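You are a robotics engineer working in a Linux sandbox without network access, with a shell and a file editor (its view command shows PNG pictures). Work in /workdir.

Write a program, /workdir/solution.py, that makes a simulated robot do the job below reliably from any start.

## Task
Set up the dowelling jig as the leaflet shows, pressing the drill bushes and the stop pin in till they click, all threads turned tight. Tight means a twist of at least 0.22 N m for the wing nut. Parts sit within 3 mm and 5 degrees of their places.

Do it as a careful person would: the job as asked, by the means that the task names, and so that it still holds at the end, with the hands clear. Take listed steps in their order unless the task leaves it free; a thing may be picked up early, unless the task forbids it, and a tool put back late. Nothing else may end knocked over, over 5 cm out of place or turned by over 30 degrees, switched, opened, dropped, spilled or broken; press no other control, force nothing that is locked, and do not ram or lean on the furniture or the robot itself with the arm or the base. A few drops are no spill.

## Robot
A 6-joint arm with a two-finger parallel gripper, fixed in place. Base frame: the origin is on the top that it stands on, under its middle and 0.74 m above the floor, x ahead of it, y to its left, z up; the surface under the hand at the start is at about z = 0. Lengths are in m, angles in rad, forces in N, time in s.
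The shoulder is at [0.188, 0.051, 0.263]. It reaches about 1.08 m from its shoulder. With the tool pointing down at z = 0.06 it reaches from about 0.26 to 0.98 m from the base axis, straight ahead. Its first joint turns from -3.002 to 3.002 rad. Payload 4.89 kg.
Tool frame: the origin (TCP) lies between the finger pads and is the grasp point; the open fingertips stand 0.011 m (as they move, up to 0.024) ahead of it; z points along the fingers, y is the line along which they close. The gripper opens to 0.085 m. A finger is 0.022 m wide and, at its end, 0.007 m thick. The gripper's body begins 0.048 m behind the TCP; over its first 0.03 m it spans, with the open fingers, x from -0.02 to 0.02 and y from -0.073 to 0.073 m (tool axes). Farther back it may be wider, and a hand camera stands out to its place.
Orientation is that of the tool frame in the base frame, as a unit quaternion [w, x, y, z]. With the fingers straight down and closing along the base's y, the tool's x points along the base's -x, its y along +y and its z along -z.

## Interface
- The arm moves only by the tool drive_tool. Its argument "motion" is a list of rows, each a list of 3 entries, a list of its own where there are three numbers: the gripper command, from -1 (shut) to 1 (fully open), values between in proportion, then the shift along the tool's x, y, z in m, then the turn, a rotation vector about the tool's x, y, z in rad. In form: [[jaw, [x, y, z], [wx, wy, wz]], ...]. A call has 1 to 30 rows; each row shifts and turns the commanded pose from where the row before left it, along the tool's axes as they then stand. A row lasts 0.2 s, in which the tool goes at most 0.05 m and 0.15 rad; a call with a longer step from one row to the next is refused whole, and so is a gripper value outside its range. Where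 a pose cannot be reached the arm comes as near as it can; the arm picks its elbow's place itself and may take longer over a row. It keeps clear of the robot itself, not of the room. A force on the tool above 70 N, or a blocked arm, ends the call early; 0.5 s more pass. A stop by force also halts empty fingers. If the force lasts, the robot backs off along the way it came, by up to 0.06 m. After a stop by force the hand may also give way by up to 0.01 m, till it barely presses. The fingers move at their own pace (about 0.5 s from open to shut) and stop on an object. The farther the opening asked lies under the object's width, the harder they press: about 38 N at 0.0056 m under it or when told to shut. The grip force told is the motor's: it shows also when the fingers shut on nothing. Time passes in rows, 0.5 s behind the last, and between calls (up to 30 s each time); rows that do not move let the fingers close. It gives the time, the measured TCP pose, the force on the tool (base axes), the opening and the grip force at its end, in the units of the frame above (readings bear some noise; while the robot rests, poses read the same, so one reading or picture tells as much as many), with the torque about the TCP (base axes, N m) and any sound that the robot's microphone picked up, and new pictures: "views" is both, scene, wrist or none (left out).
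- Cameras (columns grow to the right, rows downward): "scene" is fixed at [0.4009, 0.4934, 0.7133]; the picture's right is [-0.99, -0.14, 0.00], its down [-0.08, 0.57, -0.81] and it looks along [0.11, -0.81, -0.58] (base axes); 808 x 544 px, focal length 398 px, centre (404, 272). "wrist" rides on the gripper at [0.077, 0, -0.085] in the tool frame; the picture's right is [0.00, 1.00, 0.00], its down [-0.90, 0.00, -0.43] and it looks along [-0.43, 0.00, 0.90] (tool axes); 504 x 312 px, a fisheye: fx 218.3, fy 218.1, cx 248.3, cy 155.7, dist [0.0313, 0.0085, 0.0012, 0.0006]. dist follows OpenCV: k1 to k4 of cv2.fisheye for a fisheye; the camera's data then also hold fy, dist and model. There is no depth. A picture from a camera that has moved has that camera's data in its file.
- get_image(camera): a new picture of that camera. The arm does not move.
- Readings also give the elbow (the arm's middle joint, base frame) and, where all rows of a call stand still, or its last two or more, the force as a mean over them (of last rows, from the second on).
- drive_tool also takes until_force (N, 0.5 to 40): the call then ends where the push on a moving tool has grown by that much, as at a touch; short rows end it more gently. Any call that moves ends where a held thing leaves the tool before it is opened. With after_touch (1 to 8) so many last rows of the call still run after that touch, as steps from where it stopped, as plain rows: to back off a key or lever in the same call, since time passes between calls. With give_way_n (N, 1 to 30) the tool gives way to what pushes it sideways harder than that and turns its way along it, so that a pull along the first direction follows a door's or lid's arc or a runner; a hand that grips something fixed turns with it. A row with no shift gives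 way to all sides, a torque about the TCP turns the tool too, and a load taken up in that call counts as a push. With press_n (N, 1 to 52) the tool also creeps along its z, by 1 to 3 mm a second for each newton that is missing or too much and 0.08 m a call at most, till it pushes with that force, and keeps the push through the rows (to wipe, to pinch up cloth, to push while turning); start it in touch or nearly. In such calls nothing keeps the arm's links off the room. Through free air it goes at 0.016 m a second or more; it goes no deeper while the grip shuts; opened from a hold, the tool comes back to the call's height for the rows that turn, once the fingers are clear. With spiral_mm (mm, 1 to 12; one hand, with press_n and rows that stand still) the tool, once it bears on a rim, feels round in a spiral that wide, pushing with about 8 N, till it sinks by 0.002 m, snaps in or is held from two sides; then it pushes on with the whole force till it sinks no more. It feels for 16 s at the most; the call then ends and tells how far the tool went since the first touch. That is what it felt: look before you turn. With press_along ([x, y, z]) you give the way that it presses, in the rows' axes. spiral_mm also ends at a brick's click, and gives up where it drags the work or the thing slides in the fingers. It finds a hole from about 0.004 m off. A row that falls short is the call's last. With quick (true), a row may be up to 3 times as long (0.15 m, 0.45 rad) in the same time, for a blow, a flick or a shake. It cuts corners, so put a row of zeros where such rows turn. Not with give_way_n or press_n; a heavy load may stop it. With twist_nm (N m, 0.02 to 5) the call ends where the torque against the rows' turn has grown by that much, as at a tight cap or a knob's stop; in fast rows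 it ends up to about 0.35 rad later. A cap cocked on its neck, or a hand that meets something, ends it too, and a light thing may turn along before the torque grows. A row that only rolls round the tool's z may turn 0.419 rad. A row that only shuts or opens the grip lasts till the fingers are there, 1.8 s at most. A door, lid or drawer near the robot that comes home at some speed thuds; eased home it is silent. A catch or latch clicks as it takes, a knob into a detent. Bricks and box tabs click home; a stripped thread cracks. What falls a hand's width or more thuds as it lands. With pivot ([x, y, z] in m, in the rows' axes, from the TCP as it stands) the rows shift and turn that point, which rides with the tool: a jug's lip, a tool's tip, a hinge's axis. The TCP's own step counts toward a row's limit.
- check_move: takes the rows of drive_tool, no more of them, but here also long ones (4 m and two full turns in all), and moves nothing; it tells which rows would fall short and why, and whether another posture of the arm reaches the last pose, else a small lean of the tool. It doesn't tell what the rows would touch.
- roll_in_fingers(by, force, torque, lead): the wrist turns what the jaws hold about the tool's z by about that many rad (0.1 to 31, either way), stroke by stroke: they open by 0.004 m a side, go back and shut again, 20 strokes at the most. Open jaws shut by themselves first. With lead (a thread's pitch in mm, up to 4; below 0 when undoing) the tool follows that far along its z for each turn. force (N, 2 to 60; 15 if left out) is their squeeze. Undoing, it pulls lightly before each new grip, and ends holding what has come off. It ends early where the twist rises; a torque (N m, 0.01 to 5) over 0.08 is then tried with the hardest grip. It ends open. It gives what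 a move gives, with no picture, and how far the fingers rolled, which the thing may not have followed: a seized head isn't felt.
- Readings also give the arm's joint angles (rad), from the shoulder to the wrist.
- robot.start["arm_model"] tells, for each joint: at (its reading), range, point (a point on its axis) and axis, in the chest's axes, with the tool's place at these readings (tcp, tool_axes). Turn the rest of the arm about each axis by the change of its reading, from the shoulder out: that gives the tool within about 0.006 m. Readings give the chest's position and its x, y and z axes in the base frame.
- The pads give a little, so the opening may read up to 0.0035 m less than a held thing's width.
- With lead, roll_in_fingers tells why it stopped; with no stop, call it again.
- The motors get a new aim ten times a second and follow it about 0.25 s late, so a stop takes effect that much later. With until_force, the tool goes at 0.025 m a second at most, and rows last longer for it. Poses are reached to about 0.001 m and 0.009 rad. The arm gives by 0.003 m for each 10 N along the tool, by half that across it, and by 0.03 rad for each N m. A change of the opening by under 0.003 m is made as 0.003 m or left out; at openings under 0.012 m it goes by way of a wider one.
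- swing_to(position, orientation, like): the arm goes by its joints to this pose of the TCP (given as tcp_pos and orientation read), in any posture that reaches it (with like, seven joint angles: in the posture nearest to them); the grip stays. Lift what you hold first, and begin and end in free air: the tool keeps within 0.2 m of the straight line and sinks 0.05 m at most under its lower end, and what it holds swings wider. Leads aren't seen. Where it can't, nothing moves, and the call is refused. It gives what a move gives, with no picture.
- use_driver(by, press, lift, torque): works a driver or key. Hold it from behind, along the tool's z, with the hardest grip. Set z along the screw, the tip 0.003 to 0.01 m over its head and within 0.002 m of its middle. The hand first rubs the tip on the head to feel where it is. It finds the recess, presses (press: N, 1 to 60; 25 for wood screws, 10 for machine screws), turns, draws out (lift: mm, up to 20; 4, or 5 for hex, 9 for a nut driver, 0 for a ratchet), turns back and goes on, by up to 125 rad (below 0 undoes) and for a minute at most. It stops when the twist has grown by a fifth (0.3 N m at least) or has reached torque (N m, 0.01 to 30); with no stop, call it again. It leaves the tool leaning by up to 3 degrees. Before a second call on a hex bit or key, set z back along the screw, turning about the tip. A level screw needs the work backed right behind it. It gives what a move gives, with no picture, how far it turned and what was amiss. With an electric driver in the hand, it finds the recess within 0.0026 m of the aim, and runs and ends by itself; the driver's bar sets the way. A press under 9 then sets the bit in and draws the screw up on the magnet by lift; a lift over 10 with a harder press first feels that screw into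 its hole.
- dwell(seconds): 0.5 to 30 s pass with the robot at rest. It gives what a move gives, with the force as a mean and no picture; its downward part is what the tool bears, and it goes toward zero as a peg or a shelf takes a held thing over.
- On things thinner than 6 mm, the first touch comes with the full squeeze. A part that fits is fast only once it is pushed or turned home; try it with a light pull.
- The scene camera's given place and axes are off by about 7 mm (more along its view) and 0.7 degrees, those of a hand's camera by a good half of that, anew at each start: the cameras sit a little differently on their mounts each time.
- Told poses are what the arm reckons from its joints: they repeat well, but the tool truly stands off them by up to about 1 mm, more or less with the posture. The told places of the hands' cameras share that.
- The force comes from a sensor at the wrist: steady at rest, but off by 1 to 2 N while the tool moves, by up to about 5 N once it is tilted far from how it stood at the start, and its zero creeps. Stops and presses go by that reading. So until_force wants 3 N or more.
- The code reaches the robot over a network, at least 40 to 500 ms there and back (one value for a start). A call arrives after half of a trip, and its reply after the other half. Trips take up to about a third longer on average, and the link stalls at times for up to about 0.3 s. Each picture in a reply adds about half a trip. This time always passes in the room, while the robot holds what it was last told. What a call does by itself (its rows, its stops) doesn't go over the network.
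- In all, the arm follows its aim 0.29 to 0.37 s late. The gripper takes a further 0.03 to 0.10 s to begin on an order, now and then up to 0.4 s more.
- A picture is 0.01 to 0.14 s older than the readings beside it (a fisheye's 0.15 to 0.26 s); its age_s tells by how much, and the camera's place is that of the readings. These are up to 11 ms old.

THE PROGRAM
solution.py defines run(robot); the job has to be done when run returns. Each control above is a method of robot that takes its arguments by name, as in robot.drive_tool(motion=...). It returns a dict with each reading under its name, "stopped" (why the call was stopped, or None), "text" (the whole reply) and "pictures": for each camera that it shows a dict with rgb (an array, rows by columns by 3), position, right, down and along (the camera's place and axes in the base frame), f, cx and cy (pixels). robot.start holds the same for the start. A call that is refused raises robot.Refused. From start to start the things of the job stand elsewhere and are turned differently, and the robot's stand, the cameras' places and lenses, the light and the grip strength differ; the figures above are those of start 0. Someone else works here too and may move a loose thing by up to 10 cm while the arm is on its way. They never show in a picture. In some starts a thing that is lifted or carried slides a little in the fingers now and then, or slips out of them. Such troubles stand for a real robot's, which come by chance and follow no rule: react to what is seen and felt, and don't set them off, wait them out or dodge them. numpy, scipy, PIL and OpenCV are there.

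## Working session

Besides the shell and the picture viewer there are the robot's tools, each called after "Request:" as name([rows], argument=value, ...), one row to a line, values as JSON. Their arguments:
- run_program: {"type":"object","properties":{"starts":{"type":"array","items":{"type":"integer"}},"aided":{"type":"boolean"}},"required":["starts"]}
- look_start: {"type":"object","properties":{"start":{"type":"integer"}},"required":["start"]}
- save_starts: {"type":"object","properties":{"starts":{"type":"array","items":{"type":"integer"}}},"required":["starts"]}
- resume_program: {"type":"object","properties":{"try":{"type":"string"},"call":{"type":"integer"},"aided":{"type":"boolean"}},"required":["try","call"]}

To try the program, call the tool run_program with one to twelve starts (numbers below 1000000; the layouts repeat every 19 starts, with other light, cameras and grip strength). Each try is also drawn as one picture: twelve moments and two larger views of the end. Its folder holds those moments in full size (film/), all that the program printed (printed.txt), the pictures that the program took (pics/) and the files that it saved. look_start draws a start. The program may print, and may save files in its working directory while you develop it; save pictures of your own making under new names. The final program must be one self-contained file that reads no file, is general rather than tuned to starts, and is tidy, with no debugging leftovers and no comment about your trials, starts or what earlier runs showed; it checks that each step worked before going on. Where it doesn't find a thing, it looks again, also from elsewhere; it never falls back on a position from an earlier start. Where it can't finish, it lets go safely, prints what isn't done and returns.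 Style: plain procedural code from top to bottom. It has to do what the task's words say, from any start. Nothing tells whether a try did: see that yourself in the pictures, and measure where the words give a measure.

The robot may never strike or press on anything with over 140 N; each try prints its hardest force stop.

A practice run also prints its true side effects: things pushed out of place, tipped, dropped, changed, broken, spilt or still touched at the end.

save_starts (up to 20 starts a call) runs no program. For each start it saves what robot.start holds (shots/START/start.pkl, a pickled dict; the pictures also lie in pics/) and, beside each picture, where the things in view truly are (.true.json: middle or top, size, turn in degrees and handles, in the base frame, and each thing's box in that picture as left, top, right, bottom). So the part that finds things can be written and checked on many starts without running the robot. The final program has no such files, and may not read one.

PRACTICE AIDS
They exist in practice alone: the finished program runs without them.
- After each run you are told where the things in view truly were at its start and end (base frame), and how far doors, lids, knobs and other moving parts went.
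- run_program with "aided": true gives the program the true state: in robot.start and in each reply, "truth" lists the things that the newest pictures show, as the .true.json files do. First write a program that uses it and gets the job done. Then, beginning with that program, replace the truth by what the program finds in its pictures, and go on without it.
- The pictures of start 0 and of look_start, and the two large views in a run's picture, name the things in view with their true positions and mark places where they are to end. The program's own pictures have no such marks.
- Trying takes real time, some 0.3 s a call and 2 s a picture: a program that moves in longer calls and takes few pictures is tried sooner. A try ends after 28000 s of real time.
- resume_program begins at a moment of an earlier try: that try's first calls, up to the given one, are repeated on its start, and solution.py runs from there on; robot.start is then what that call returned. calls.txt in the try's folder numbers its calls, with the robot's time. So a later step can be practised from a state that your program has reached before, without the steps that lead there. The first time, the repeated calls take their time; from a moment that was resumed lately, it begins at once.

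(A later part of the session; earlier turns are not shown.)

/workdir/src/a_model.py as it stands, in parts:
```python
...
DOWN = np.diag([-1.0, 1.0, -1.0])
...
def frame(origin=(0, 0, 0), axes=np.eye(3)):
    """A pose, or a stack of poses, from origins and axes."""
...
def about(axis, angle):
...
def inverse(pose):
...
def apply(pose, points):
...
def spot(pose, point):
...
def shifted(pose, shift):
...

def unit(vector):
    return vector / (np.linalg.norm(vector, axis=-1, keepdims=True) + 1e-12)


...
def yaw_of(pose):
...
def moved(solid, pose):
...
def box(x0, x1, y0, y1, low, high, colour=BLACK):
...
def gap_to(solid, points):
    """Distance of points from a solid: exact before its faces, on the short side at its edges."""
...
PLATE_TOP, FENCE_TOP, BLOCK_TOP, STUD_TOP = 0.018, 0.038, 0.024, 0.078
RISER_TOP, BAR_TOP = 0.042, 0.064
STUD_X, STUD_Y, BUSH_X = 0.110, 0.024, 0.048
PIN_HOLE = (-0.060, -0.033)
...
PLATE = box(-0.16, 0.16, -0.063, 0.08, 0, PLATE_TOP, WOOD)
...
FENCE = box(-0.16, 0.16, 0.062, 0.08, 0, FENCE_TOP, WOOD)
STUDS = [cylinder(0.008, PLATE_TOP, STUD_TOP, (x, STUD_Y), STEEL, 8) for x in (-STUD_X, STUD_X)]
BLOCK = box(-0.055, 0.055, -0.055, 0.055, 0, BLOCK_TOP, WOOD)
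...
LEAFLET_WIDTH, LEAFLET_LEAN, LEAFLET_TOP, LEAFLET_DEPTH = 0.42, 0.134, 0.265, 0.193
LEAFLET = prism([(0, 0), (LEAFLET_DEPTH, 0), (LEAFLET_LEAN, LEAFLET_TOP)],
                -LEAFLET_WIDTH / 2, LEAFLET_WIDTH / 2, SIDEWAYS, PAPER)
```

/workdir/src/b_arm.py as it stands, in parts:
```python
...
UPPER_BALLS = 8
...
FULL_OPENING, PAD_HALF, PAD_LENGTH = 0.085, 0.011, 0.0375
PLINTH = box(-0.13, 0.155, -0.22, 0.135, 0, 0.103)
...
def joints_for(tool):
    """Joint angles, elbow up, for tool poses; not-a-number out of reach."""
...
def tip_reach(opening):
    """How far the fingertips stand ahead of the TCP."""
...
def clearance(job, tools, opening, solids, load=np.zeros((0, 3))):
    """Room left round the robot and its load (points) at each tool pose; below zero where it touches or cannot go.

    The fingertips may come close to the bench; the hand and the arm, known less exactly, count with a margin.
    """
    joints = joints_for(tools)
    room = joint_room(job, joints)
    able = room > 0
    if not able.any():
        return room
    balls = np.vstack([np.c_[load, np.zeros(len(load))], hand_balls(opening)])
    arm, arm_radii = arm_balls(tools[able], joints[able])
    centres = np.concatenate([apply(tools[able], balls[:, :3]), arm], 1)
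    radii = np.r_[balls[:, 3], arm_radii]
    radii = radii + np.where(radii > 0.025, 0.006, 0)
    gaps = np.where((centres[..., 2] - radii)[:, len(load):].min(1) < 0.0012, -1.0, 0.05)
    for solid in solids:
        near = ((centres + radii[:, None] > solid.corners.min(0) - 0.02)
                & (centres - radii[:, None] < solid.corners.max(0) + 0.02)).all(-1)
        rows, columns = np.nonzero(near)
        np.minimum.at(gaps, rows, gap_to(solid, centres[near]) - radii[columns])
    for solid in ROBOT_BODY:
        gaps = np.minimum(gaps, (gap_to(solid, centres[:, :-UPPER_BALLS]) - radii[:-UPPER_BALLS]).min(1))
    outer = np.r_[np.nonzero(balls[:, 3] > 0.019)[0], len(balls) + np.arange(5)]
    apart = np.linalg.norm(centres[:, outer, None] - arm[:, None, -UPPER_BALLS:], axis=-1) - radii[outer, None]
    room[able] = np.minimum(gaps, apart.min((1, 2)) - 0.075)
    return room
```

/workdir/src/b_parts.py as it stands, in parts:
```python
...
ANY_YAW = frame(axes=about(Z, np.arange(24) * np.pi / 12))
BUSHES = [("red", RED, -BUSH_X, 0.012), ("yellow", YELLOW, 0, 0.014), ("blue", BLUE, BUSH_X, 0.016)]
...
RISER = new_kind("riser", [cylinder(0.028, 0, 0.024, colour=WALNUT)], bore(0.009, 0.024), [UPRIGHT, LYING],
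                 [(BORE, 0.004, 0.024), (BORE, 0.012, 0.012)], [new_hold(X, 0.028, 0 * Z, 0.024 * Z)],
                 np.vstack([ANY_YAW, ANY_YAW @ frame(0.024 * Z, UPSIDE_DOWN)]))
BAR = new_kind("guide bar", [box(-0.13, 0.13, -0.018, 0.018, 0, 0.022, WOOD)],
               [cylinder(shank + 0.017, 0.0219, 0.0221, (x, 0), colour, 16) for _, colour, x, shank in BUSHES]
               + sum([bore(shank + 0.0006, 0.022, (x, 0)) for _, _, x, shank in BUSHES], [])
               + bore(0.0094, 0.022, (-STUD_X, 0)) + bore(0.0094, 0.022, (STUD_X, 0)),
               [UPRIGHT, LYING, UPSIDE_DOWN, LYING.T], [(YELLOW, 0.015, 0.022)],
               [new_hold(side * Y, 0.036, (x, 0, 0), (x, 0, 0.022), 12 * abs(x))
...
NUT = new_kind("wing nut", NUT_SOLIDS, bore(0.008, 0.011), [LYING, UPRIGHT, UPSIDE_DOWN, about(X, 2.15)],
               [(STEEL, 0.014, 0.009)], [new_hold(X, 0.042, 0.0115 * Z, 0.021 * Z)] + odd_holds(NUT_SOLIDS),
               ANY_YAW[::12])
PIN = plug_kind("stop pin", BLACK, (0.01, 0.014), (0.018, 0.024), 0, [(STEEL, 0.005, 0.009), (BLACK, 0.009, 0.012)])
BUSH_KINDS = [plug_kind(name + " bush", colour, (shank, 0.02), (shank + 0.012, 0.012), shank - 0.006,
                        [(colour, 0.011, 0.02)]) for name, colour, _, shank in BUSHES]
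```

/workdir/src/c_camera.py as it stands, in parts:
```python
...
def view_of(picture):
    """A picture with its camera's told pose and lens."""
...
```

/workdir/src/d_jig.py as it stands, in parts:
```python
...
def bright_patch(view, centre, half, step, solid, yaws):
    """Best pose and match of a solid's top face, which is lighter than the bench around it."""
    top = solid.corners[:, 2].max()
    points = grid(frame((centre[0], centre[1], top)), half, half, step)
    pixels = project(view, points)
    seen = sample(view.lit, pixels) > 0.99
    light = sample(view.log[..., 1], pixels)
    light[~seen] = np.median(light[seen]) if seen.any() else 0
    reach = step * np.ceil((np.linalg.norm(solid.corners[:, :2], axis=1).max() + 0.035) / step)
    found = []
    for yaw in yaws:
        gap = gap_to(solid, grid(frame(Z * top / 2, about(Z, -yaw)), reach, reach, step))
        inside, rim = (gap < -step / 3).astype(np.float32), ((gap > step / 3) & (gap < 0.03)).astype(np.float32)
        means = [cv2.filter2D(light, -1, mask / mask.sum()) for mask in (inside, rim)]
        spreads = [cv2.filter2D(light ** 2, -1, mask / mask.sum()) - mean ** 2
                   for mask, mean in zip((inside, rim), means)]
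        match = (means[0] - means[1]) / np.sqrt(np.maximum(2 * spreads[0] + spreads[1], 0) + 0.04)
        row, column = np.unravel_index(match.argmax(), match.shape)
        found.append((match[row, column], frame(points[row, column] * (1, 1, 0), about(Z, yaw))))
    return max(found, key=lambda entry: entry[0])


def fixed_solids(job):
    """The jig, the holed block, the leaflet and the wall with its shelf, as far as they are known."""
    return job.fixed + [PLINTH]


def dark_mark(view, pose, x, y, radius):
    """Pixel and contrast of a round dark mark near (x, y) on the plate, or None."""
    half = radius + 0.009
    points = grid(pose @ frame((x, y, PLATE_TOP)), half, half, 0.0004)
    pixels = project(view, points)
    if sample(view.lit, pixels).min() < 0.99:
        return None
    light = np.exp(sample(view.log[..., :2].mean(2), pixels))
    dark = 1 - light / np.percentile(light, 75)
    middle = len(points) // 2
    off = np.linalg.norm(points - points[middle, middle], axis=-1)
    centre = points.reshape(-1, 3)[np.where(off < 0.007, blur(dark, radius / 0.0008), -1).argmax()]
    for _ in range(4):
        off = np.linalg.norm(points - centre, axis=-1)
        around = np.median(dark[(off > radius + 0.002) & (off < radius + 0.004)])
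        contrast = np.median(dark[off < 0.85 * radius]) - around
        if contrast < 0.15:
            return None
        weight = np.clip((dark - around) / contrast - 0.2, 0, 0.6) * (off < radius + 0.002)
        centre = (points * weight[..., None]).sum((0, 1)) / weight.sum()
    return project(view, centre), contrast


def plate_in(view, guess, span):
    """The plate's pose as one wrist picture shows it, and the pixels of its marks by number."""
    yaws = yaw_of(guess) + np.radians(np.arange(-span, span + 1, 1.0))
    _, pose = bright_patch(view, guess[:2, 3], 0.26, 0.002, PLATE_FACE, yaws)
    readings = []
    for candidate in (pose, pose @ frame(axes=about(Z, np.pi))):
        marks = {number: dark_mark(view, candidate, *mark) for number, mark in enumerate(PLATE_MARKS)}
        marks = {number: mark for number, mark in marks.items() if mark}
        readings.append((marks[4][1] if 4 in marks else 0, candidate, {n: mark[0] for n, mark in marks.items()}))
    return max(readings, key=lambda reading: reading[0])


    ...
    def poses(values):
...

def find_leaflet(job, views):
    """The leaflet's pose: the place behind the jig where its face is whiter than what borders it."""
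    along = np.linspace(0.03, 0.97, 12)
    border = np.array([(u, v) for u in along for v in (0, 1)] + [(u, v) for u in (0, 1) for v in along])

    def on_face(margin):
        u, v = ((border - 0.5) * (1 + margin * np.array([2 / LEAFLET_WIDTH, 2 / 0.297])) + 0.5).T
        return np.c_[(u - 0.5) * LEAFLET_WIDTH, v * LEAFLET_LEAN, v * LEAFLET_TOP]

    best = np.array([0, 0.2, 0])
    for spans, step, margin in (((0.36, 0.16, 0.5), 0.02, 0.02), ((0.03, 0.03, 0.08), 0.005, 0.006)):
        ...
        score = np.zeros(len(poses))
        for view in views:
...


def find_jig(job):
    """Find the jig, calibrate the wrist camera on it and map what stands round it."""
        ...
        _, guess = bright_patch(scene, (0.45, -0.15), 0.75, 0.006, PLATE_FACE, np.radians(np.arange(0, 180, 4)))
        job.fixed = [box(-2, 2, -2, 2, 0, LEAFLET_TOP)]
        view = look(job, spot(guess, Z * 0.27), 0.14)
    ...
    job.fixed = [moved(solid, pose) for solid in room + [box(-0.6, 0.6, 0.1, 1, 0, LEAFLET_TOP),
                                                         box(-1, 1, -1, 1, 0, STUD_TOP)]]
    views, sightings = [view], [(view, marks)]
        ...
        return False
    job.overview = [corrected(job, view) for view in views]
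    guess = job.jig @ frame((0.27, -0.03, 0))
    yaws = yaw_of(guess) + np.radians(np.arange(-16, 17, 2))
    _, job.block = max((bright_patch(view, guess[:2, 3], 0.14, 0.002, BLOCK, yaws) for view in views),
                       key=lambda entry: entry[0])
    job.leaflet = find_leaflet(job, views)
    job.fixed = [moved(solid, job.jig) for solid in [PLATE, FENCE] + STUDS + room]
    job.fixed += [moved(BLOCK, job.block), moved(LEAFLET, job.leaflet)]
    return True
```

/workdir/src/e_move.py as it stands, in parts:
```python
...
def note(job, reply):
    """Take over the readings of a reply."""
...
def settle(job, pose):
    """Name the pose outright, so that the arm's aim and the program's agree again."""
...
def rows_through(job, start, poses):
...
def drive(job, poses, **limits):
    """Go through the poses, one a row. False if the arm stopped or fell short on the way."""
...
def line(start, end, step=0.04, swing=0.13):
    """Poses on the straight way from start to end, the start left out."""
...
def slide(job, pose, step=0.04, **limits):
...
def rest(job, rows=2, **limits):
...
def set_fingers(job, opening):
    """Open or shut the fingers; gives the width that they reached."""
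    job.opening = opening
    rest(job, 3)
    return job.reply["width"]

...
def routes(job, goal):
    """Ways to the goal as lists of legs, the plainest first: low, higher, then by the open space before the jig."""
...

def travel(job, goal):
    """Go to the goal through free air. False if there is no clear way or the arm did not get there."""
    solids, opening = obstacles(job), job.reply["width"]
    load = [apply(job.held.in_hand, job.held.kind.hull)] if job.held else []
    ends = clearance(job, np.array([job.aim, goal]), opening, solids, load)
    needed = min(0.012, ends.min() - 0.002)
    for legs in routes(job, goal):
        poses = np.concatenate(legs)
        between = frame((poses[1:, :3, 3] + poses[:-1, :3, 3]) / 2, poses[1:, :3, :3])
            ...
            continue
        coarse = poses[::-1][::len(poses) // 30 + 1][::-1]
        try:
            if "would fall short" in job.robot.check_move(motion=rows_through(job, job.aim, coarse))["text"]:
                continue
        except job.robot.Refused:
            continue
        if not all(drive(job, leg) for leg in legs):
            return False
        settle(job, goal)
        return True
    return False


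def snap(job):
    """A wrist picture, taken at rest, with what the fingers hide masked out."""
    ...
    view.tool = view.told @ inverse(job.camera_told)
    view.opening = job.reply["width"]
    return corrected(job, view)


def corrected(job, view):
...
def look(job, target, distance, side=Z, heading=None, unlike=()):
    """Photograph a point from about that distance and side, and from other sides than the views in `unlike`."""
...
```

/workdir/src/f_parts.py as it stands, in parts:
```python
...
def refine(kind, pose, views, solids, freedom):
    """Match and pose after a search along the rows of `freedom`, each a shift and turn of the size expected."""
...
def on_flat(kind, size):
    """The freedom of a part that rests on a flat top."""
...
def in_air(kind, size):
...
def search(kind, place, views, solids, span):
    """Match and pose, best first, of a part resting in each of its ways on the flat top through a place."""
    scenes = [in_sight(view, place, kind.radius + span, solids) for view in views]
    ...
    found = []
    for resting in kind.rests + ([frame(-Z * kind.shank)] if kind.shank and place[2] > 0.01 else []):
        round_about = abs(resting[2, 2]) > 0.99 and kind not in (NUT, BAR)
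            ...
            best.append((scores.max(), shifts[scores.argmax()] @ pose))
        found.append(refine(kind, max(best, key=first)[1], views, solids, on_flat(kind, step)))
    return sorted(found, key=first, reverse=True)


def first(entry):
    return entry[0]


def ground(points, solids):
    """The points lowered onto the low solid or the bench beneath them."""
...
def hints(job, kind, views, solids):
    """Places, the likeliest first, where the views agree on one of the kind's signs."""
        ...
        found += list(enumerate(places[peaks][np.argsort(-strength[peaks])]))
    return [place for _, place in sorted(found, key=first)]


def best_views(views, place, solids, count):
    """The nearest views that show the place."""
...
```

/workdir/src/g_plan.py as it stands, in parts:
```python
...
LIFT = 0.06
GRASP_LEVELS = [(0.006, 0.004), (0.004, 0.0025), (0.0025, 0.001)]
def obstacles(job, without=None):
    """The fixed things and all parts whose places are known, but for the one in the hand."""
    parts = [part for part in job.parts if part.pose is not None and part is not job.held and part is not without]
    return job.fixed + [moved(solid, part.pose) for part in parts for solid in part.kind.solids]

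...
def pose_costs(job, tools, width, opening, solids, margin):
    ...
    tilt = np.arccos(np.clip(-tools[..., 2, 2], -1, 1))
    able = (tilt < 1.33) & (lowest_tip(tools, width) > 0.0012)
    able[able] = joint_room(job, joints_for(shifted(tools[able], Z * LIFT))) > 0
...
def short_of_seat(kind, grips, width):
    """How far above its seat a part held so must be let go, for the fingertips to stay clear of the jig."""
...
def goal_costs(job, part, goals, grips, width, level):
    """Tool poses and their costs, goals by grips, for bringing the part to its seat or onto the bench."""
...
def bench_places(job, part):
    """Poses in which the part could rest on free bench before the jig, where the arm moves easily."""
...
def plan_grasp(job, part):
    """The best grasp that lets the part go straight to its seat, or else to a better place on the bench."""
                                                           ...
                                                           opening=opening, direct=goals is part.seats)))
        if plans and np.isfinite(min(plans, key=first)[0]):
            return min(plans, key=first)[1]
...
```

```bash
cd /workdir && python3 - <<'EOF'
s=open('src/g_plan.py').read()
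s=s.replace("(tilt < 1.33)","(tilt < 1.1)")
open('src/g_plan.py','w').write(s)

s=open('src/d_jig.py').read()
i=s.index("def fixed_solids"); j=s.index("def dark_mark")
s=s[:i]+s[j:]
s=s.replace('''    guess = job.jig @ frame((0.27, -0.03, 0))
    yaws = yaw_of(guess) + np.radians(np.arange(-16, 17, 2))
    _, job.block = max((bright_patch(view, guess[:2, 3], 0.14, 0.002, BLOCK, yaws) for view in views),
                       key=lambda entry: entry[0])
    job.leaflet = find_leaflet(job, views)
    job.fixed = [moved(solid, job.jig) for solid in [PLATE, FENCE] + STUDS + room]
    job.fixed += [moved(BLOCK, job.block), moved(LEAFLET, job.leaflet)]
''','''    job.fixed = [moved(solid, job.jig) for solid in [PLATE, FENCE] + STUDS + room]
    job.fixed += [moved(BLOCK, find_block(job, views)), moved(LEAFLET, find_leaflet(job, views)), PLINTH]
''')
s=s.replace('''def find_leaflet(''','''def find_block(job, views):
    """The pose of the holed block beside the plate on which most views agree."""
    yaws = yaw_of(job.jig) + np.radians(np.arange(-16, 17, 2))
    found = [bright_patch(view, spot(job.jig, (0.28, -0.03, 0)), 0.14, 0.002, BLOCK, yaws) for view in views]
    return max(found, key=lambda entry: entry[0] + sum(
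        score for score, pose in found if np.linalg.norm(pose[:3, 3] - entry[1][:3, 3]) < 0.01))[1]


def find_leaflet(''')
s=s.replace("job.overview =","job.views =").replace("key=lambda entry: entry[0])","key=first)").replace("key=lambda reading: reading[0])","key=first)")
s=s.replace("job.fixed = [box(-2, 2, -2, 2, 0, LEAFLET_TOP)]","job.fixed = [box(-2, 2, -2, 2, 0, LEAFLET_TOP)]")
s=s.replace("box(-1, 1, -1, 1, 0, STUD_TOP)]]","box(-1, 1, -1, 1, 0, STUD_TOP)]] + [PLINTH]")
open('src/d_jig.py','w').write(s)

s=open('src/a_model.py').read()
s=s.replace('''def unit(vector):''','''def first(entry):
    return entry[0]


def unit(vector):''')
open('src/a_model.py','w').write(s)

s=open('src/f_parts.py').read()
s=s.replace('''def first(entry):
    return entry[0]


''','')
s=s.replace('''    for resting in kind.rests + ([frame(-Z * kind.shank)] if kind.shank and place[2] > 0.01 else []):''','''    in_hole = [frame(-Z * kind.shank)] if kind.shank and place[2] > 0.01 else []
    for rank, resting in enumerate(in_hole + kind.rests):''')
s=s.replace('''        found.append(refine(kind, max(best, key=first)[1], views, solids, on_flat(kind, step)))
    return sorted(found, key=first, reverse=True)''','''        score, pose = refine(kind, max(best, key=first)[1], views, solids, on_flat(kind, step))
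        body = apply(pose, kind.hull)
        if min(gap_to(solid, body[body[:, 2] > place[2] + 0.003]).min() for solid in solids) > -0.004:
            found.append((score - 0.015 * rank, pose))
    return max(found, key=first)''')
s=s.replace('''    found = []
    in_hole''','''    found = [(0, None)]
    in_hole''')
s=s.replace('"""Match and pose, best first, of a part resting in each of its ways on the flat top through a place."""','"""Best match and pose of a part that rests, in any of its ways, near a place on a flat top."""')
s=s.replace("    return [place for _, place in sorted(found, key=first)]","    return [place for _, place in sorted(found, key=first)\n            if min(gap_to(solid, place + Z * 0.008) for solid in solids) > 0.003]")
open('src/f_parts.py','w').write(s)

s=open('src/e_move.py').read()
s=s.replace("fixed_solids(job)","job.fixed")
s=s.replace("load = [apply(job.held.in_hand, job.held.kind.hull)] if job.held else []","load = apply(job.held.in_hand, job.held.kind.hull) if job.held else np.zeros((0, 3))")
s=s.replace('''    for legs in routes(job, goal):
        poses''','''    refusals = 0
    for legs in routes(job, goal):
        poses''')
s=s.replace('''        coarse = poses[::-1][::len(poses) // 30 + 1][::-1]
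        try:
            if "would fall short" in job.robot.check_move(motion=rows_through(job, job.aim, coarse))["text"]:
                continue
        except job.robot.Refused:
            continue
        if not all(drive(job, leg) for leg in legs):
            return False
        settle(job, goal)
        return True
    return False
''','''        if within_reach(job, poses):
            arrived = all(drive(job, leg) for leg in legs)
            if arrived:
                settle(job, goal)
            return arrived
        refusals += 1
        if refusals == 4:
            break
    return False
''')
s=s.replace('''def travel(''','''def within_reach(job, poses):
    """Whether the robot itself says that it can go through the poses."""
    coarse = poses[::-1][::len(poses) // 30 + 1][::-1]
    try:
        return "would fall short" not in job.robot.check_move(motion=rows_through(job, job.aim, coarse))["text"]
    except job.robot.Refused:
        return False


def travel(''')
s=s.replace("    rest(job, 3)\n    return job.reply","    rest(job, 2)\n    return job.reply")
s=s.replace('''    view.opening = job.reply["width"]
    return corrected(job, view)''','''    view.opening = job.reply["width"]
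    job.views.append(corrected(job, view))
    return view''')
open('src/e_move.py','w').write(s)
EOF
cat > src/h_track.py <<'EOF'
# ---------------------------------------------------------------- keeping track of the parts

FAINT, SURE = 0.24, 0.36
SURVEYS = [(0.34, [(-0.39, -0.2), (-0.39, 0.1), (-0.13, 0.11), (-0.13, -0.2), (0.13, -0.2), (0.13, 0.11),
                   (0.39, 0.1), (0.39, -0.2)]),
           (0.26, [(x, y) for x in (0.52, 0.26, 0, -0.26, -0.52) for y in (-0.27, -0.06, 0.12)])]


def middle_of(part):
    return spot(part.pose, part.kind.middle)


def survey(job, distance, places):
    """Pictures from above of places on the bench."""
    views = [look(job, place + Z * 0.015, distance) for place in ground(np.array(places), job.fixed)]
    return [view for view in views if view]


def bench_survey(job, number):
    distance, places = SURVEYS[number]
    return survey(job, distance, [spot(job.jig, (x, y, 0)) for x, y in places])


def candidates(job, part, views):
    """Poses, the likeliest first, where these views may show the part."""
    kind, solids, found = part.kind, obstacles(job, part), []
    for place in hints(job, kind, views, solids)[:3 if kind is BAR else 7 * len(kind.signs) + 2]:
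        near = best_views(views, place, solids, 3)
        if near:
            found.append(search(kind, place, near, solids, 0.008 if kind is BAR else 0.018))
            if found[-1][0] > 0.5:
                break
    return [pose for score, pose in sorted(found, key=first, reverse=True) if score > FAINT]


def close_look(job, part, place, views):
    """One more picture of a place, slanted so that the hand's shadow falls aside."""
    toward = unit((job.tool[:3, 3] - place) * (1, 1, 0) + 0.001 * X)
    view = look(job, place, 0.25 if part.kind is BAR else 0.18, Z + 0.45 * toward, unlike=views)
    return views + [view] if view else views


def inspect(job, part, pose):
    """Look closely where the part is thought to be and measure its pose. False if it is not there."""
    kind, solids, views = part.kind, obstacles(job, part), []
    middle = spot(pose, kind.middle)
    place = ground(middle, solids)
    for count in (1, 2, 3):
        views = close_look(job, part, np.maximum(middle, place + Z * 0.012), views)
        if not views:
            return False
        score, found = search(kind, place, views, solids, 0.006 if kind is BAR else 0.012)
        if count > 1 and score < SURE:
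            score, found = max((score, found), at_any_angle(kind, pose if found is None else found, views, solids),
                               key=first)
        if count > 1 and score > SURE:
            part.pose, part.views = found, views
            return True
        if score < 0.1 * count:
            break
    return False


def at_any_angle(kind, pose, views, solids):
    """Match and pose of a part that may lean on something. Its x axis is made level where its shape allows."""
    for size in (0.005, 0.002):
        score, pose = refine(kind, pose, views, solids, in_air(kind, size))
    if len(kind.alike) > 2:
        pose = pose @ frame(axes=about(Z, np.arctan2(-pose[2, 0], pose[2, 1])))
    return score - 0.04, pose


def locate(job, part):
    """Find the part and measure its pose: where it was, else near there, else anywhere on the bench."""
    if part.pose is not None and inspect(job, part, part.pose):
        return True
    last, part.pose = part.pose, None
    near = [] if last is None else [spot(last, part.kind.middle) + job.jig[:3, :3] @ (x, y, 0)
                                    for x, y in ((-0.07, -0.04), (0.07, -0.04), (0, 0.07))]
    for attempt in range(3):
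        views = bench_survey(job, attempt - 1) if attempt else survey(job, 0.27, near) if near else []
        if any(inspect(job, part, pose) for pose in candidates(job, part, views)[:3]):
            return True
    return False


def check_neighbours(job, part):
    """Find again any loose part near this one that the last pictures no longer show in its place."""
    for other in job.parts:
        if other is not part and not other.fitted and other.pose is not None:
            solids = obstacles(job, other)
            views = best_views(part.views, middle_of(other), solids, 3)
            if views and np.linalg.norm(middle_of(other) - middle_of(part)) < 0.15 + other.kind.radius:
                if refine(other.kind, other.pose, views, solids, on_flat(other.kind, 0.001))[0] < FAINT:
                    locate(job, other)


def map_parts(job):
    """Give every part a first pose, so that the hand can keep clear of them all."""
    views = list(job.views) + bench_survey(job, 0)
    order = [BAR] + BUSH_KINDS + [NUT, PIN, RISER]
    for part in sorted(job.parts, key=lambda part: [kind is part.kind for kind in order].index(True)):
        part.pose = next(iter(candidates(job, part, views)), None)
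    for part in job.parts:
        if part.pose is None:
            locate(job, part)


def measure_in_hand(job, part):
    """Follow any slide of the held part between the pads."""
    view, (x, y, z) = snap(job), job.tool[:3, :3].T
    kind, pose, solids = part.kind, job.tool @ part.in_hand, obstacles(job)
    for size in (0.003, 0.001):
        freedom = size * np.array([np.r_[x, 0, 0, 0], np.r_[z, 0, 0, 0], np.r_[0, 0, 0, y / kind.radius]])
        score, pose = refine(kind, pose, [view], solids, freedom)
    if score > FAINT:
        part.in_hand = inverse(job.tool) @ pose
    return score > FAINT


def measure_on_seat(job, part, view):
    """Whether the part shows on its stud or in its hole; its pose then has the height and turn that it shows."""
    kind, solids, views = part.kind, obstacles(job, part), [view]
    freedom = np.diag([0.0004, 0.0004, 0.002, 0, 0, 0.15 if kind is NUT else 0.002])[[0, 1, 2, 5]]
    upright = part.seat @ frame(axes=about(Z, yaw_of(inverse(part.seat) @ part.pose) if kind is NUT else 0))
    for _ in range(3):
        score, pose = max((refine(kind, shifted(upright, Z * rise), views, solids, freedom)
                           for rise in (0, 0.006, 0.012)), key=first)
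        if score > SURE or len(views) > 1 and score > FAINT:
            part.pose = pose
            return True
        views = close_look(job, part, spot(part.seat, Z * (kind.height + 0.008)), views)
    return False


EOF
cat > src/i_job.py <<'EOF'
# ---------------------------------------------------------------- handling one part

def holding(job):
    """Whether the part is still between the pads; if not, it is taken to be where the hand lost it."""
    part = job.held
    if part and job.reply["width"] < 0.005:
        part.pose, job.held = job.tool @ part.in_hand, None
    return job.held is not None


def rise(job, height=LIFT):
    """Go straight up, as far as the arm can."""
    job.aim = job.tool if np.linalg.norm(job.aim[:3, 3] - job.tool[:3, 3]) > 0.002 else job.aim
    return slide(job, shifted(job.aim, Z * height), 0.02)


def lower(job, tool, force):
    """Go gently down to a pose or to a touch. Gives how far above the pose the hand stands."""
    slide(job, tool, 0.002 if job.aim[2, 3] - tool[2, 3] < 0.058 else 0.003, until_force=force)
    return job.tool[2, 3] - tool[2, 3]


def let_go(job, slack=0.004):
    """Open the fingers a little, go straight up, then open them wide."""
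    if job.held:
        job.held.pose, job.held = job.tool @ job.held.in_hand, None
    if job.opening == 0:
        set_fingers(job, job.reply["width"] + 2 * slack)
    rise(job)
    set_fingers(job, FULL_OPENING)


def pick(job, part, plan):
    """Take the part up. False if it has moved, is out of reach or did not come along."""
    kind, grip = part.kind, plan.spin @ plan.grip
    part.failed.append(part.pose @ grip)
    if not travel(job, shifted(part.pose @ grip, Z * LIFT)):
        return False
    solids, view = obstacles(job, part), snap(job)
    if best_views([view], middle_of(part) - Z * 0.02, solids, 1):
        score, pose = refine(kind, part.pose, [view], solids, on_flat(kind, 0.001))
        if score < 0.15 or np.linalg.norm(spot(pose, kind.middle) - middle_of(part)) > 0.003:
            part.failed.pop()
            return False
    part.pose = refine(kind, part.pose, part.views + [view], solids, on_flat(kind, 0.0007))[1]
    tool = part.pose @ grip
    set_fingers(job, plan.opening)
    if not (within_reach(job, line(job.aim, tool)) and slide(job, shifted(tool, Z * 0.032))):
        let_go(job)
        return False
    short = lower(job, tool, 6)
    if job.reply["stopped"]:
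        rise(job, 0.001)
    width = set_fingers(job, 0) if short < 0.003 else 0
    if not plan.hold.width - (0.0045 if plan.hold.square else 0.014) < width < plan.hold.width + 0.003:
        let_go(job)
        return False
    part.in_hand, job.held = inverse(grip), part
    part.in_hand[[0, 2], 3] = (inverse(job.tool) @ part.pose)[[0, 2], 3]
    part.failed.pop()
    rise(job)
    return holding(job)


def carry(job, part, goals, height):
    """Hold the part that high over the best of the goals that the arm gets to. Gives the goal and its tool pose."""
    for level in GRASP_LEVELS:
        tools, costs = goal_costs(job, part, goals, inverse(part.in_hand)[None], job.reply["width"], level)
        costs = costs[:, 0] + 0.05 * np.abs(joints_for(tools[:, 0]) - joints_for(job.aim)).sum(1)
        for index in np.argsort(costs)[:min(np.isfinite(costs).sum(), 6)]:
            tool, over = tools[index, 0], shifted(goals[index] @ inverse(part.in_hand), Z * height)
            if travel(job, over) and within_reach(job, line(over, tool)):
                return goals[index], tool
            if not holding(job):
                return None, None
    return None, None


def set_down(job, part):
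    """Lay the held part on free bench."""
    goal, tool = carry(job, part, bench_places(job, part), LIFT)
    if goal is not None:
        slide(job, shifted(tool, Z * 0.02))
        lower(job, shifted(tool, -Z * 0.002), 4)
    elif holding(job):
        lower(job, shifted(job.aim, -Z * job.aim[2, 3]), 4)
    let_go(job)


def insert(job, part):
    """Put the held part on its stud or into its hole. True if it went in far enough to be let go."""
    kind, seat_level = part.kind, part.seat[2, 3]
    mouth = seat_level + kind.shank if kind.shank else STUD_TOP
    for twist in (0, 0.008, -0.008, 0):
        goal, _ = carry(job, part, part.seats, mouth + 0.016 - seat_level)
        if goal is None:
            return False
        measure_in_hand(job, part)
        if not holding(job):
            return False
        grip = inverse(part.in_hand)
        tool = goal @ frame(axes=about(Z, twist)) @ grip
        if clearance(job, shifted(tool, Z * (mouth - seat_level))[None], job.reply["width"], obstacles(job))[0] < 0:
            continue
        stop = seat_level + short_of_seat(kind, grip, job.reply["width"])
        enough = STUD_TOP - 0.004 if kind is NUT else stop + 0.003
        if slide(job, shifted(tool, Z * (mouth + 0.006 - seat_level)), 0.01):
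            lower(job, shifted(tool, Z * max(stop - seat_level - 0.003, -0.001)), 5)
            if holding(job) and (job.tool @ part.in_hand)[2, 3] > enough:
                rest(job, 6, press_n=8, spiral_mm=4, press_along=(-job.tool[2, :3]).tolist())
        if not holding(job):
            return False
        if (job.tool @ part.in_hand)[2, 3] <= enough:
            return True
        rise(job, mouth + 0.016 - (job.tool @ part.in_hand)[2, 3])
    return False


def place(job, part):
    """Bring a loose part to its stud or hole, by way of the bench if it cannot be held rightly at once."""
    for _ in range(10):
        if not locate(job, part):
            return False
        check_neighbours(job, part)
        plan = plan_grasp(job, part)
        if plan and pick(job, part, plan):
            if plan.direct and insert(job, part):
                let_go(job)
                if measure_on_seat(job, part, snap(job)):
                    return True
            elif holding(job):
                set_down(job, part)
        if job.opening != FULL_OPENING:
            let_go(job)
    return False


# ---------------------------------------------------------------- making a part fast

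def go_over(job, point, yaws, opening, sweep=0.0):
    """Hover with the fingers straight down over a point for their tips, at the best of the yaws.

    The wrist must be free to turn on by `sweep`. Gives the tool's pose with the tips at the point.
    """
    tools = frame(point + Z * tip_reach(opening), about(Z, yaws) @ DOWN)
    turns = tools[:, None] @ frame(axes=about(Z, np.linspace(0, sweep, 9)))
    solids = [solid for solid in obstacles(job) if gap_to(solid, point) > 0.012]
    rooms = clearance(job, turns.reshape(-1, 4, 4), opening, solids).reshape(len(tools), -1).min(1)
    rolls = joints_for(tools)[:, 5]
    costs = np.where((rooms > 0.001) & (rolls + sweep < job.limits[5, 1] - 0.07),
                     np.abs(rolls + sweep / 2) - 200 * np.minimum(rooms, 0.015), np.inf)
    for index in np.argsort(costs)[:min(np.isfinite(costs).sum(), 4)]:
        if travel(job, shifted(tools[index], Z * 0.04)):
            return tools[index]
    return None


def press_home(job, part):
    """Press on a bush or the pin with the shut fingers until it clicks."""
    top = spot(part.seat, Z * part.kind.height)
    for _ in range(3):
        if "heard: snap" in job.heard:
            return True
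        tool = go_over(job, top, yaw_of(ANY_YAW), 0)
        if tool is None:
            return False
        set_fingers(job, 0)
        lower(job, shifted(tool, -Z * 0.004), 5)
        for force in (15, 28, 40, 52):
            if "heard: snap" not in job.heard:
                rest(job, 4, press_n=force)
        rise(job)
        set_fingers(job, FULL_OPENING)
    return "heard: snap" in job.heard


def screwed(tool, angle, steps, lead=0.0):
    """Poses that turn the tool clockwise about its axis, following a thread with that lead."""
    angles = np.linspace(0, angle, steps + 1)[1:]
    return tool @ frame(angles[:, None] * Z * lead / (2 * np.pi), about(Z, angles))


def run_down(job, part):
    """Turn the wing nut by its wing tips, half a turn at a time, until it bears on the bar."""
    opening, tips = 0.052, spot(part.pose, (0, 0, 0)) * (1, 1, 0) + Z * (BAR_TOP + 0.009)
    tool = go_over(job, tips, yaw_of(part.pose) + np.array([0.5, 1.5]) * np.pi, opening, 2.7)
    if tool is None:
        return False
    set_fingers(job, opening)
    if lower(job, tool, 6) > 0.003:
        return False
    stroke = min(np.pi, job.limits[5, 1] - 0.05 - joints_for(tool)[5])
    for _ in range(20):
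        if abs(set_fingers(job, 0) - 0.042) > 0.005:
            return False
        whole = drive(job, screwed(job.aim, stroke, 14, THREAD_LEAD), twist_nm=0.12)
        part.pose = frame(part.pose[:3, 3], about(Z, yaw_of(job.tool) + np.pi / 2))
        set_fingers(job, opening)
        if not whole:
            return True
        tool = frame(tool[:3, 3], job.aim[:3, :3])
        drive(job, screwed(tool, -np.pi, 8))
        stroke = np.pi
    return False


def tighten(job, part):
    """Turn the nut tight with the half-open fingers as a fork on its wings."""
    opening, tips = 0.024, spot(part.pose, (0, 0, 0)) * (1, 1, 0) + Z * (BAR_TOP + 0.004)
    tool = go_over(job, tips, yaw_of(part.pose) + np.array([0, np.pi]), opening, 2.2)
    if tool is None:
        return False
    set_fingers(job, opening)
    if lower(job, tool, 6) > 0.003:
        return False
    idle, firm = job.reply["ft_torque"][2], 0
    for _ in range(55):
        drive(job, list(screwed(job.aim, 0.04, 1)) * 3)
        firm = firm + 1 if job.reply["ft_torque"][2] - idle > TIGHT else 0
        if firm == 2:
            break
    drive(job, screwed(job.tool, -0.15, 1))
    return firm == 2


def screw_on(job, part):
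    """Run a wing nut down its stud and turn it tight."""
    for _ in range(4):
        seated = part.pose[2, 3] < BAR_TOP + 0.002
        done = tighten(job, part) if seated else run_down(job, part)
        let_go(job)
        part.pose = frame(part.pose[:3, 3], about(Z, yaw_of(job.tool) + (0 if seated else np.pi / 2)))
        if seated and done:
            return True
        if not measure_on_seat(job, part, snap(job)):
            return False
    return False


# ---------------------------------------------------------------- the job

THREAD_LEAD, TIGHT = 0.00125, 0.45


def new_job(robot):
    job = SimpleNamespace(robot=robot, parts=[], held=None, jig=None, fixed=[], views=[], heard=[],
                          opening=FULL_OPENING, camera_error=np.eye(4))
    note(job, robot.start)
    job.aim = job.tool
    job.limits = np.delete(np.array(robot.start["arm_model"]["range"]), 2, 0)
    job.camera_told = inverse(job.tool) @ view_of(robot.start["pictures"]["wrist"]).told
    return job


def parts_in_order(jig):
    """The leaflet's steps: each part with its seat."""
    steps = [(RISER, (x, STUD_Y, PLATE_TOP)) for x in (-STUD_X, STUD_X)] + [(BAR, (0, STUD_Y, RISER_TOP))]
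    steps += [(NUT, (x, STUD_Y, BAR_TOP)) for x in (-STUD_X, STUD_X)]
    steps += [(kind, (x, STUD_Y, BAR_TOP - kind.shank)) for kind, (_, _, x, _) in zip(BUSH_KINDS, BUSHES)]
    steps += [(PIN, PIN_HOLE + (PLATE_TOP - PIN.shank,))]
    return [SimpleNamespace(kind=kind, seat=jig @ frame(at), pose=None, fitted=False, failed=[], views=[],
                            seats=jig @ frame(at) @ (ANY_YAW[:1] if kind is BAR else ANY_YAW)) for kind, at in steps]


def fit(job, part):
    job.heard = []
    if not place(job, part):
        return False
    if part.kind is NUT:
        return screw_on(job, part)
    return press_home(job, part) if part.kind.shank else True


def run(robot):
    job = new_job(robot)
    if not find_jig(job):
        print("Nothing is done: the jig was not found.")
        return
    job.parts = parts_in_order(job.jig)
    map_parts(job)
    for part in job.parts:
        part.fitted = fit(job, part)
        if not part.fitted:
            break
    rise(job)
    missing = [part.kind.name for part in job.parts if not part.fitted]
    print("Not done: " + ", ".join(missing) + "." if missing else "The jig is set up.")
EOF
cat > tmp/dev.py <<'EOF'


# ======== development harness (not part of the final file)
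import time as _time, functools as _ft, pickle as _pk
np.set_printoptions(precision=2, suppress=True, linewidth=200)
_S = SimpleNamespace(depth=0, truth=[], job=None, calls=0, t0=_time.time())
def _log(*a): print('%4d %5.0fs' % (_S.calls, _S.job.reply['time'] if _S.job else 0), ' ' * _S.depth, *a, flush=True)
def _true(part):
    key = part.kind.name.split()[0] if 'bush' in part.kind.name else part.kind.name.split()[-1]
    pose = _S.job.tool @ part.in_hand if _S.job.held is part else part.pose
    if pose is None: return 'no pose'
    c = spot(pose, part.kind.middle); cj = spot(inverse(_S.job.jig), c) * 1000
    tilt = np.degrees(np.arccos(np.clip(pose[2, 2], -1, 1)))
    txt = 'J%s tilt %.0f' % (cj.round(1), tilt)
    ts = [t for t in _S.truth if key in t['name']]
    if ts:
        t = min(ts, key=lambda t: np.linalg.norm(np.array(t['centre']) - c))
        txt += ' | err %s true tilt %s' % (((c - t['centre']) * 1000).round(1), t['tilt'])
        if part.kind in (NUT, BAR): txt += ' dyaw %.1f' % ((np.degrees(yaw_of(pose)) - t['yaw'] + 90) % 180 - 90)
    return txt
def _wrap(name, pre=False):
    f = globals()[name]
    @_ft.wraps(f)
    def g(job, *a, **k):
        part = a[0] if a and hasattr(a[0], 'kind') else None
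        if pre: _log('>', name, part.kind.name if part else '')
        _S.depth += 1; _S.last = None
        r = f(job, *a, **k)
        _S.depth -= 1
        txt = r if isinstance(r, (bool, np.bool_)) or r is None else ''
        if name == 'plan_grasp' and r:
            T = part.pose @ r.spin @ r.grip
            txt = 'direct %s hold %d tilt %.0f/%.0f open %.0f' % (r.direct, [h is r.hold for h in part.kind.holds].index(True), np.degrees(np.arccos(-T[2, 2].clip(-1, 1))), np.degrees(np.arccos(-r.grip[2, 2].clip(-1, 1))), 1000 * (r.opening - r.hold.width))
        if name == 'carry': txt = r[0] is not None
        if name == 'candidates': txt = len(r)
        _log(name, part.kind.name if part else '', txt, _true(part) if part and name not in ('plan_grasp', 'candidates', 'carry') else '', 'sc %.2f' % _S.last if _S.last is not None and name in ('inspect', 'measure_in_hand', 'measure_on_seat', 'pick') else '')
        return r
    globals()[name] = g
for _n in ('inspect', 'plan_grasp', 'pick', 'measure_in_hand', 'insert', 'set_down', 'measure_on_seat', 'press_home', 'run_down', 'tighten', 'find_jig', 'map_parts', 'candidates'): _wrap(_n)
_wrap('fit', True)
def _keep(name):
    f = globals()[name]
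    def g(*a, **k):
        r = f(*a, **k); _S.last = r[0]; return r
    globals()[name] = g
_keep('refine'); _keep('search')
_travel = travel
def travel(job, goal):
    r = _travel(job, goal)
    if not r: _log('travel failed', goal[:3, 3] * 1000, joints_for(goal))
    return r
_new_job, _run = new_job, run
class _W:
    def __init__(s, robot): s.r = robot; s.Refused = robot.Refused; s.start = robot.start
    def __getattr__(s, n):
        def f(**k):
            _S.calls += 1
            try: r = getattr(s.r, n)(**k)
            except s.Refused as e: _log('REFUSED', n, str(e)[:100]); raise
            if r.get('truth'): _S.truth = r['truth']
            if n == 'check_move':
                if 'short' in r['text']: _log('CHK', r['text'][:110])
            elif n != 'get_image':
                extra = [l[:100] for l in r['text'].splitlines() if l.startswith(('heard', 'the tool went', 'out of'))]
                if r['stopped'] or extra or 'press_n' in k or (n == 'drive_tool' and len(k['motion']) == 3 and abs(k['motion'][0][2][2]) > .03 and abs(r['ft_torque'][2]) > .1):
                    _log('.', {a: b for a, b in k.items() if a not in ('motion', 'press_along')}, 'z %.1f' % (1000 * r['tcp_pos'][2]), 'F', r['contact_force'], 'Tz', r['ft_torque'][2], 'w %.1f' % (1000 * r['width']), 'q %.2f' % r['joint angles'][-1], (r['stopped'] or '').split(';')[0][:90], *extra)
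            return r
        return f
def new_job(robot):
    _S.job = _new_job(robot); return _S.job
def run(robot):
    try: _run(_W(robot))
    finally:
        job = _S.job
        _pk.dump(dict(jig=job.jig, err=job.camera_error, told=job.camera_told, limits=job.limits, fixed=job.fixed), open('job.pkl', 'wb'))
        print('real %.0f s' % (_time.time() - _S.t0))
EOF
cat > build.sh <<'EOF'
#!/bin/sh
cd /workdir
cat src/a_model.py src/b_arm.py src/b_parts.py src/c_camera.py src/e_move.py src/d_jig.py src/f_parts.py src/g_plan.py src/h_track.py src/i_job.py > solution.py
[ "$1" = dev ] && cat tmp/dev.py $2 >> solution.py
python3 -c "exec(compile(open('solution.py').read(),'s','exec'),{})" && wc -l solution.py
EOF
chmod +x build.sh; ./build.sh dev; python3 -m pyflakes solution.py 2>&1 | head
```

```text
1477 solution.py
python3.13: No module named pyflakes
```

Request:
run_program(starts=[0,4], aided=true)

```text
start 0: the program ran to its end; ended at 2 s after 3 calls; force stops 0; side effects: none; picture: runs/013_start0/film.png
truly, at the start (base frame, m): jig riser middle [0.739, -0.314, 0.012], turned 135.0 degrees; jig riser middle [0.807, -0.18, 0.012], turned 9.0 degrees; guide bar middle [0.656, 0.046, 0.011], turned -57.0 degrees; red drill bush middle [0.497, -0.006, 0.012], turned 10.0 degrees; yellow drill bush middle [0.427, 0.005, 0.013], turned -18.0 degrees; blue drill bush middle [0.361, -0.118, 0.016], turned 166.0 degrees; stop pin middle [0.474, -0.283, 0.009], turned -37.0 degrees; wing nut middle [0.877, -0.036, 0.009], turned 55.0 degrees; wing nut middle [0.781, -0.12, 0.009], turned -139.0 degrees; jig leaflet middle [0.476, -0.444, 0.133], turned -177.0 degrees
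truly, at the end (base frame, m): jig riser middle [0.739, -0.314, 0.012], turned 135.0 degrees; jig riser middle [0.807, -0.18, 0.012], turned 9.0 degrees; guide bar middle [0.656, 0.046, 0.011], turned -57.0 degrees; red drill bush middle [0.497, -0.006, 0.012], turned 10.0 degrees; yellow drill bush middle [0.427, 0.005, 0.013], turned -18.0 degrees; blue drill bush middle [0.361, -0.118, 0.016], turned 166.0 degrees; stop pin middle [0.474, -0.283, 0.009], turned -37.0 degrees; wing nut middle [0.877, -0.036, 0.009], turned 55.0 degrees; wing nut middle [0.781, -0.12, 0.009], turned -139.0 degrees; jig leaflet middle [0.476, -0.444, 0.133], turned -177.0 degrees
   3     0s  find_jig  False  
Nothing is done: the jig was not found.
real 5 s

start 4: the program ran to its end; ended at 2 s after 3 calls; force stops 0; side effects: none; picture: runs/013_start4/film.png
truly, at the start (base frame, m): jig riser middle [0.78, -0.33, 0.012], turned 32.0 degrees; jig riser middle [0.947, -0.365, 0.012], turned 61.0 degrees; guide bar middle [0.528, -0.169, 0.011], turned 0.0 degrees; red drill bush middle [0.362, -0.381, 0.012], turned 10.0 degrees; yellow drill bush middle [0.382, -0.025, 0.013], turned -160.0 degrees; blue drill bush middle [0.498, -0.042, 0.016], turned 159.0 degrees; stop pin middle [0.207, -0.255, 0.009], turned 76.0 degrees; wing nut middle [0.87, -0.157, 0.009], turned 48.0 degrees; wing nut middle [0.581, -0.054, 0.009], turned 142.0 degrees
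truly, at the end (base frame, m): jig riser middle [0.78, -0.33, 0.012], turned 32.0 degrees; jig riser middle [0.947, -0.365, 0.012], turned 61.0 degrees; guide bar middle [0.528, -0.169, 0.011], turned 0.0 degrees; red drill bush middle [0.362, -0.381, 0.012], turned 10.0 degrees; yellow drill bush middle [0.382, -0.025, 0.013], turned -160.0 degrees; blue drill bush middle [0.498, -0.042, 0.016], turned 159.0 degrees; stop pin middle [0.207, -0.255, 0.009], turned 76.0 degrees; wing nut middle [0.87, -0.157, 0.009], turned 48.0 degrees; wing nut middle [0.581, -0.054, 0.009], turned 142.0 degrees
   3     0s  find_jig  False  
Nothing is done: the jig was not found.
real 5 s
```

```bash
cd /workdir && python3 - <<'EOF'
s=open('src/b_arm.py').read()
s=s.replace('''        rows, columns = np.nonzero(near)''','''        near[:, -UPPER_BALLS:] &= solid.corners[:, 2].max() > 0.3
        rows, columns = np.nonzero(near)''')
open('src/b_arm.py','w').write(s)
EOF
./build.sh dev
```

```text
1478 solution.py
```

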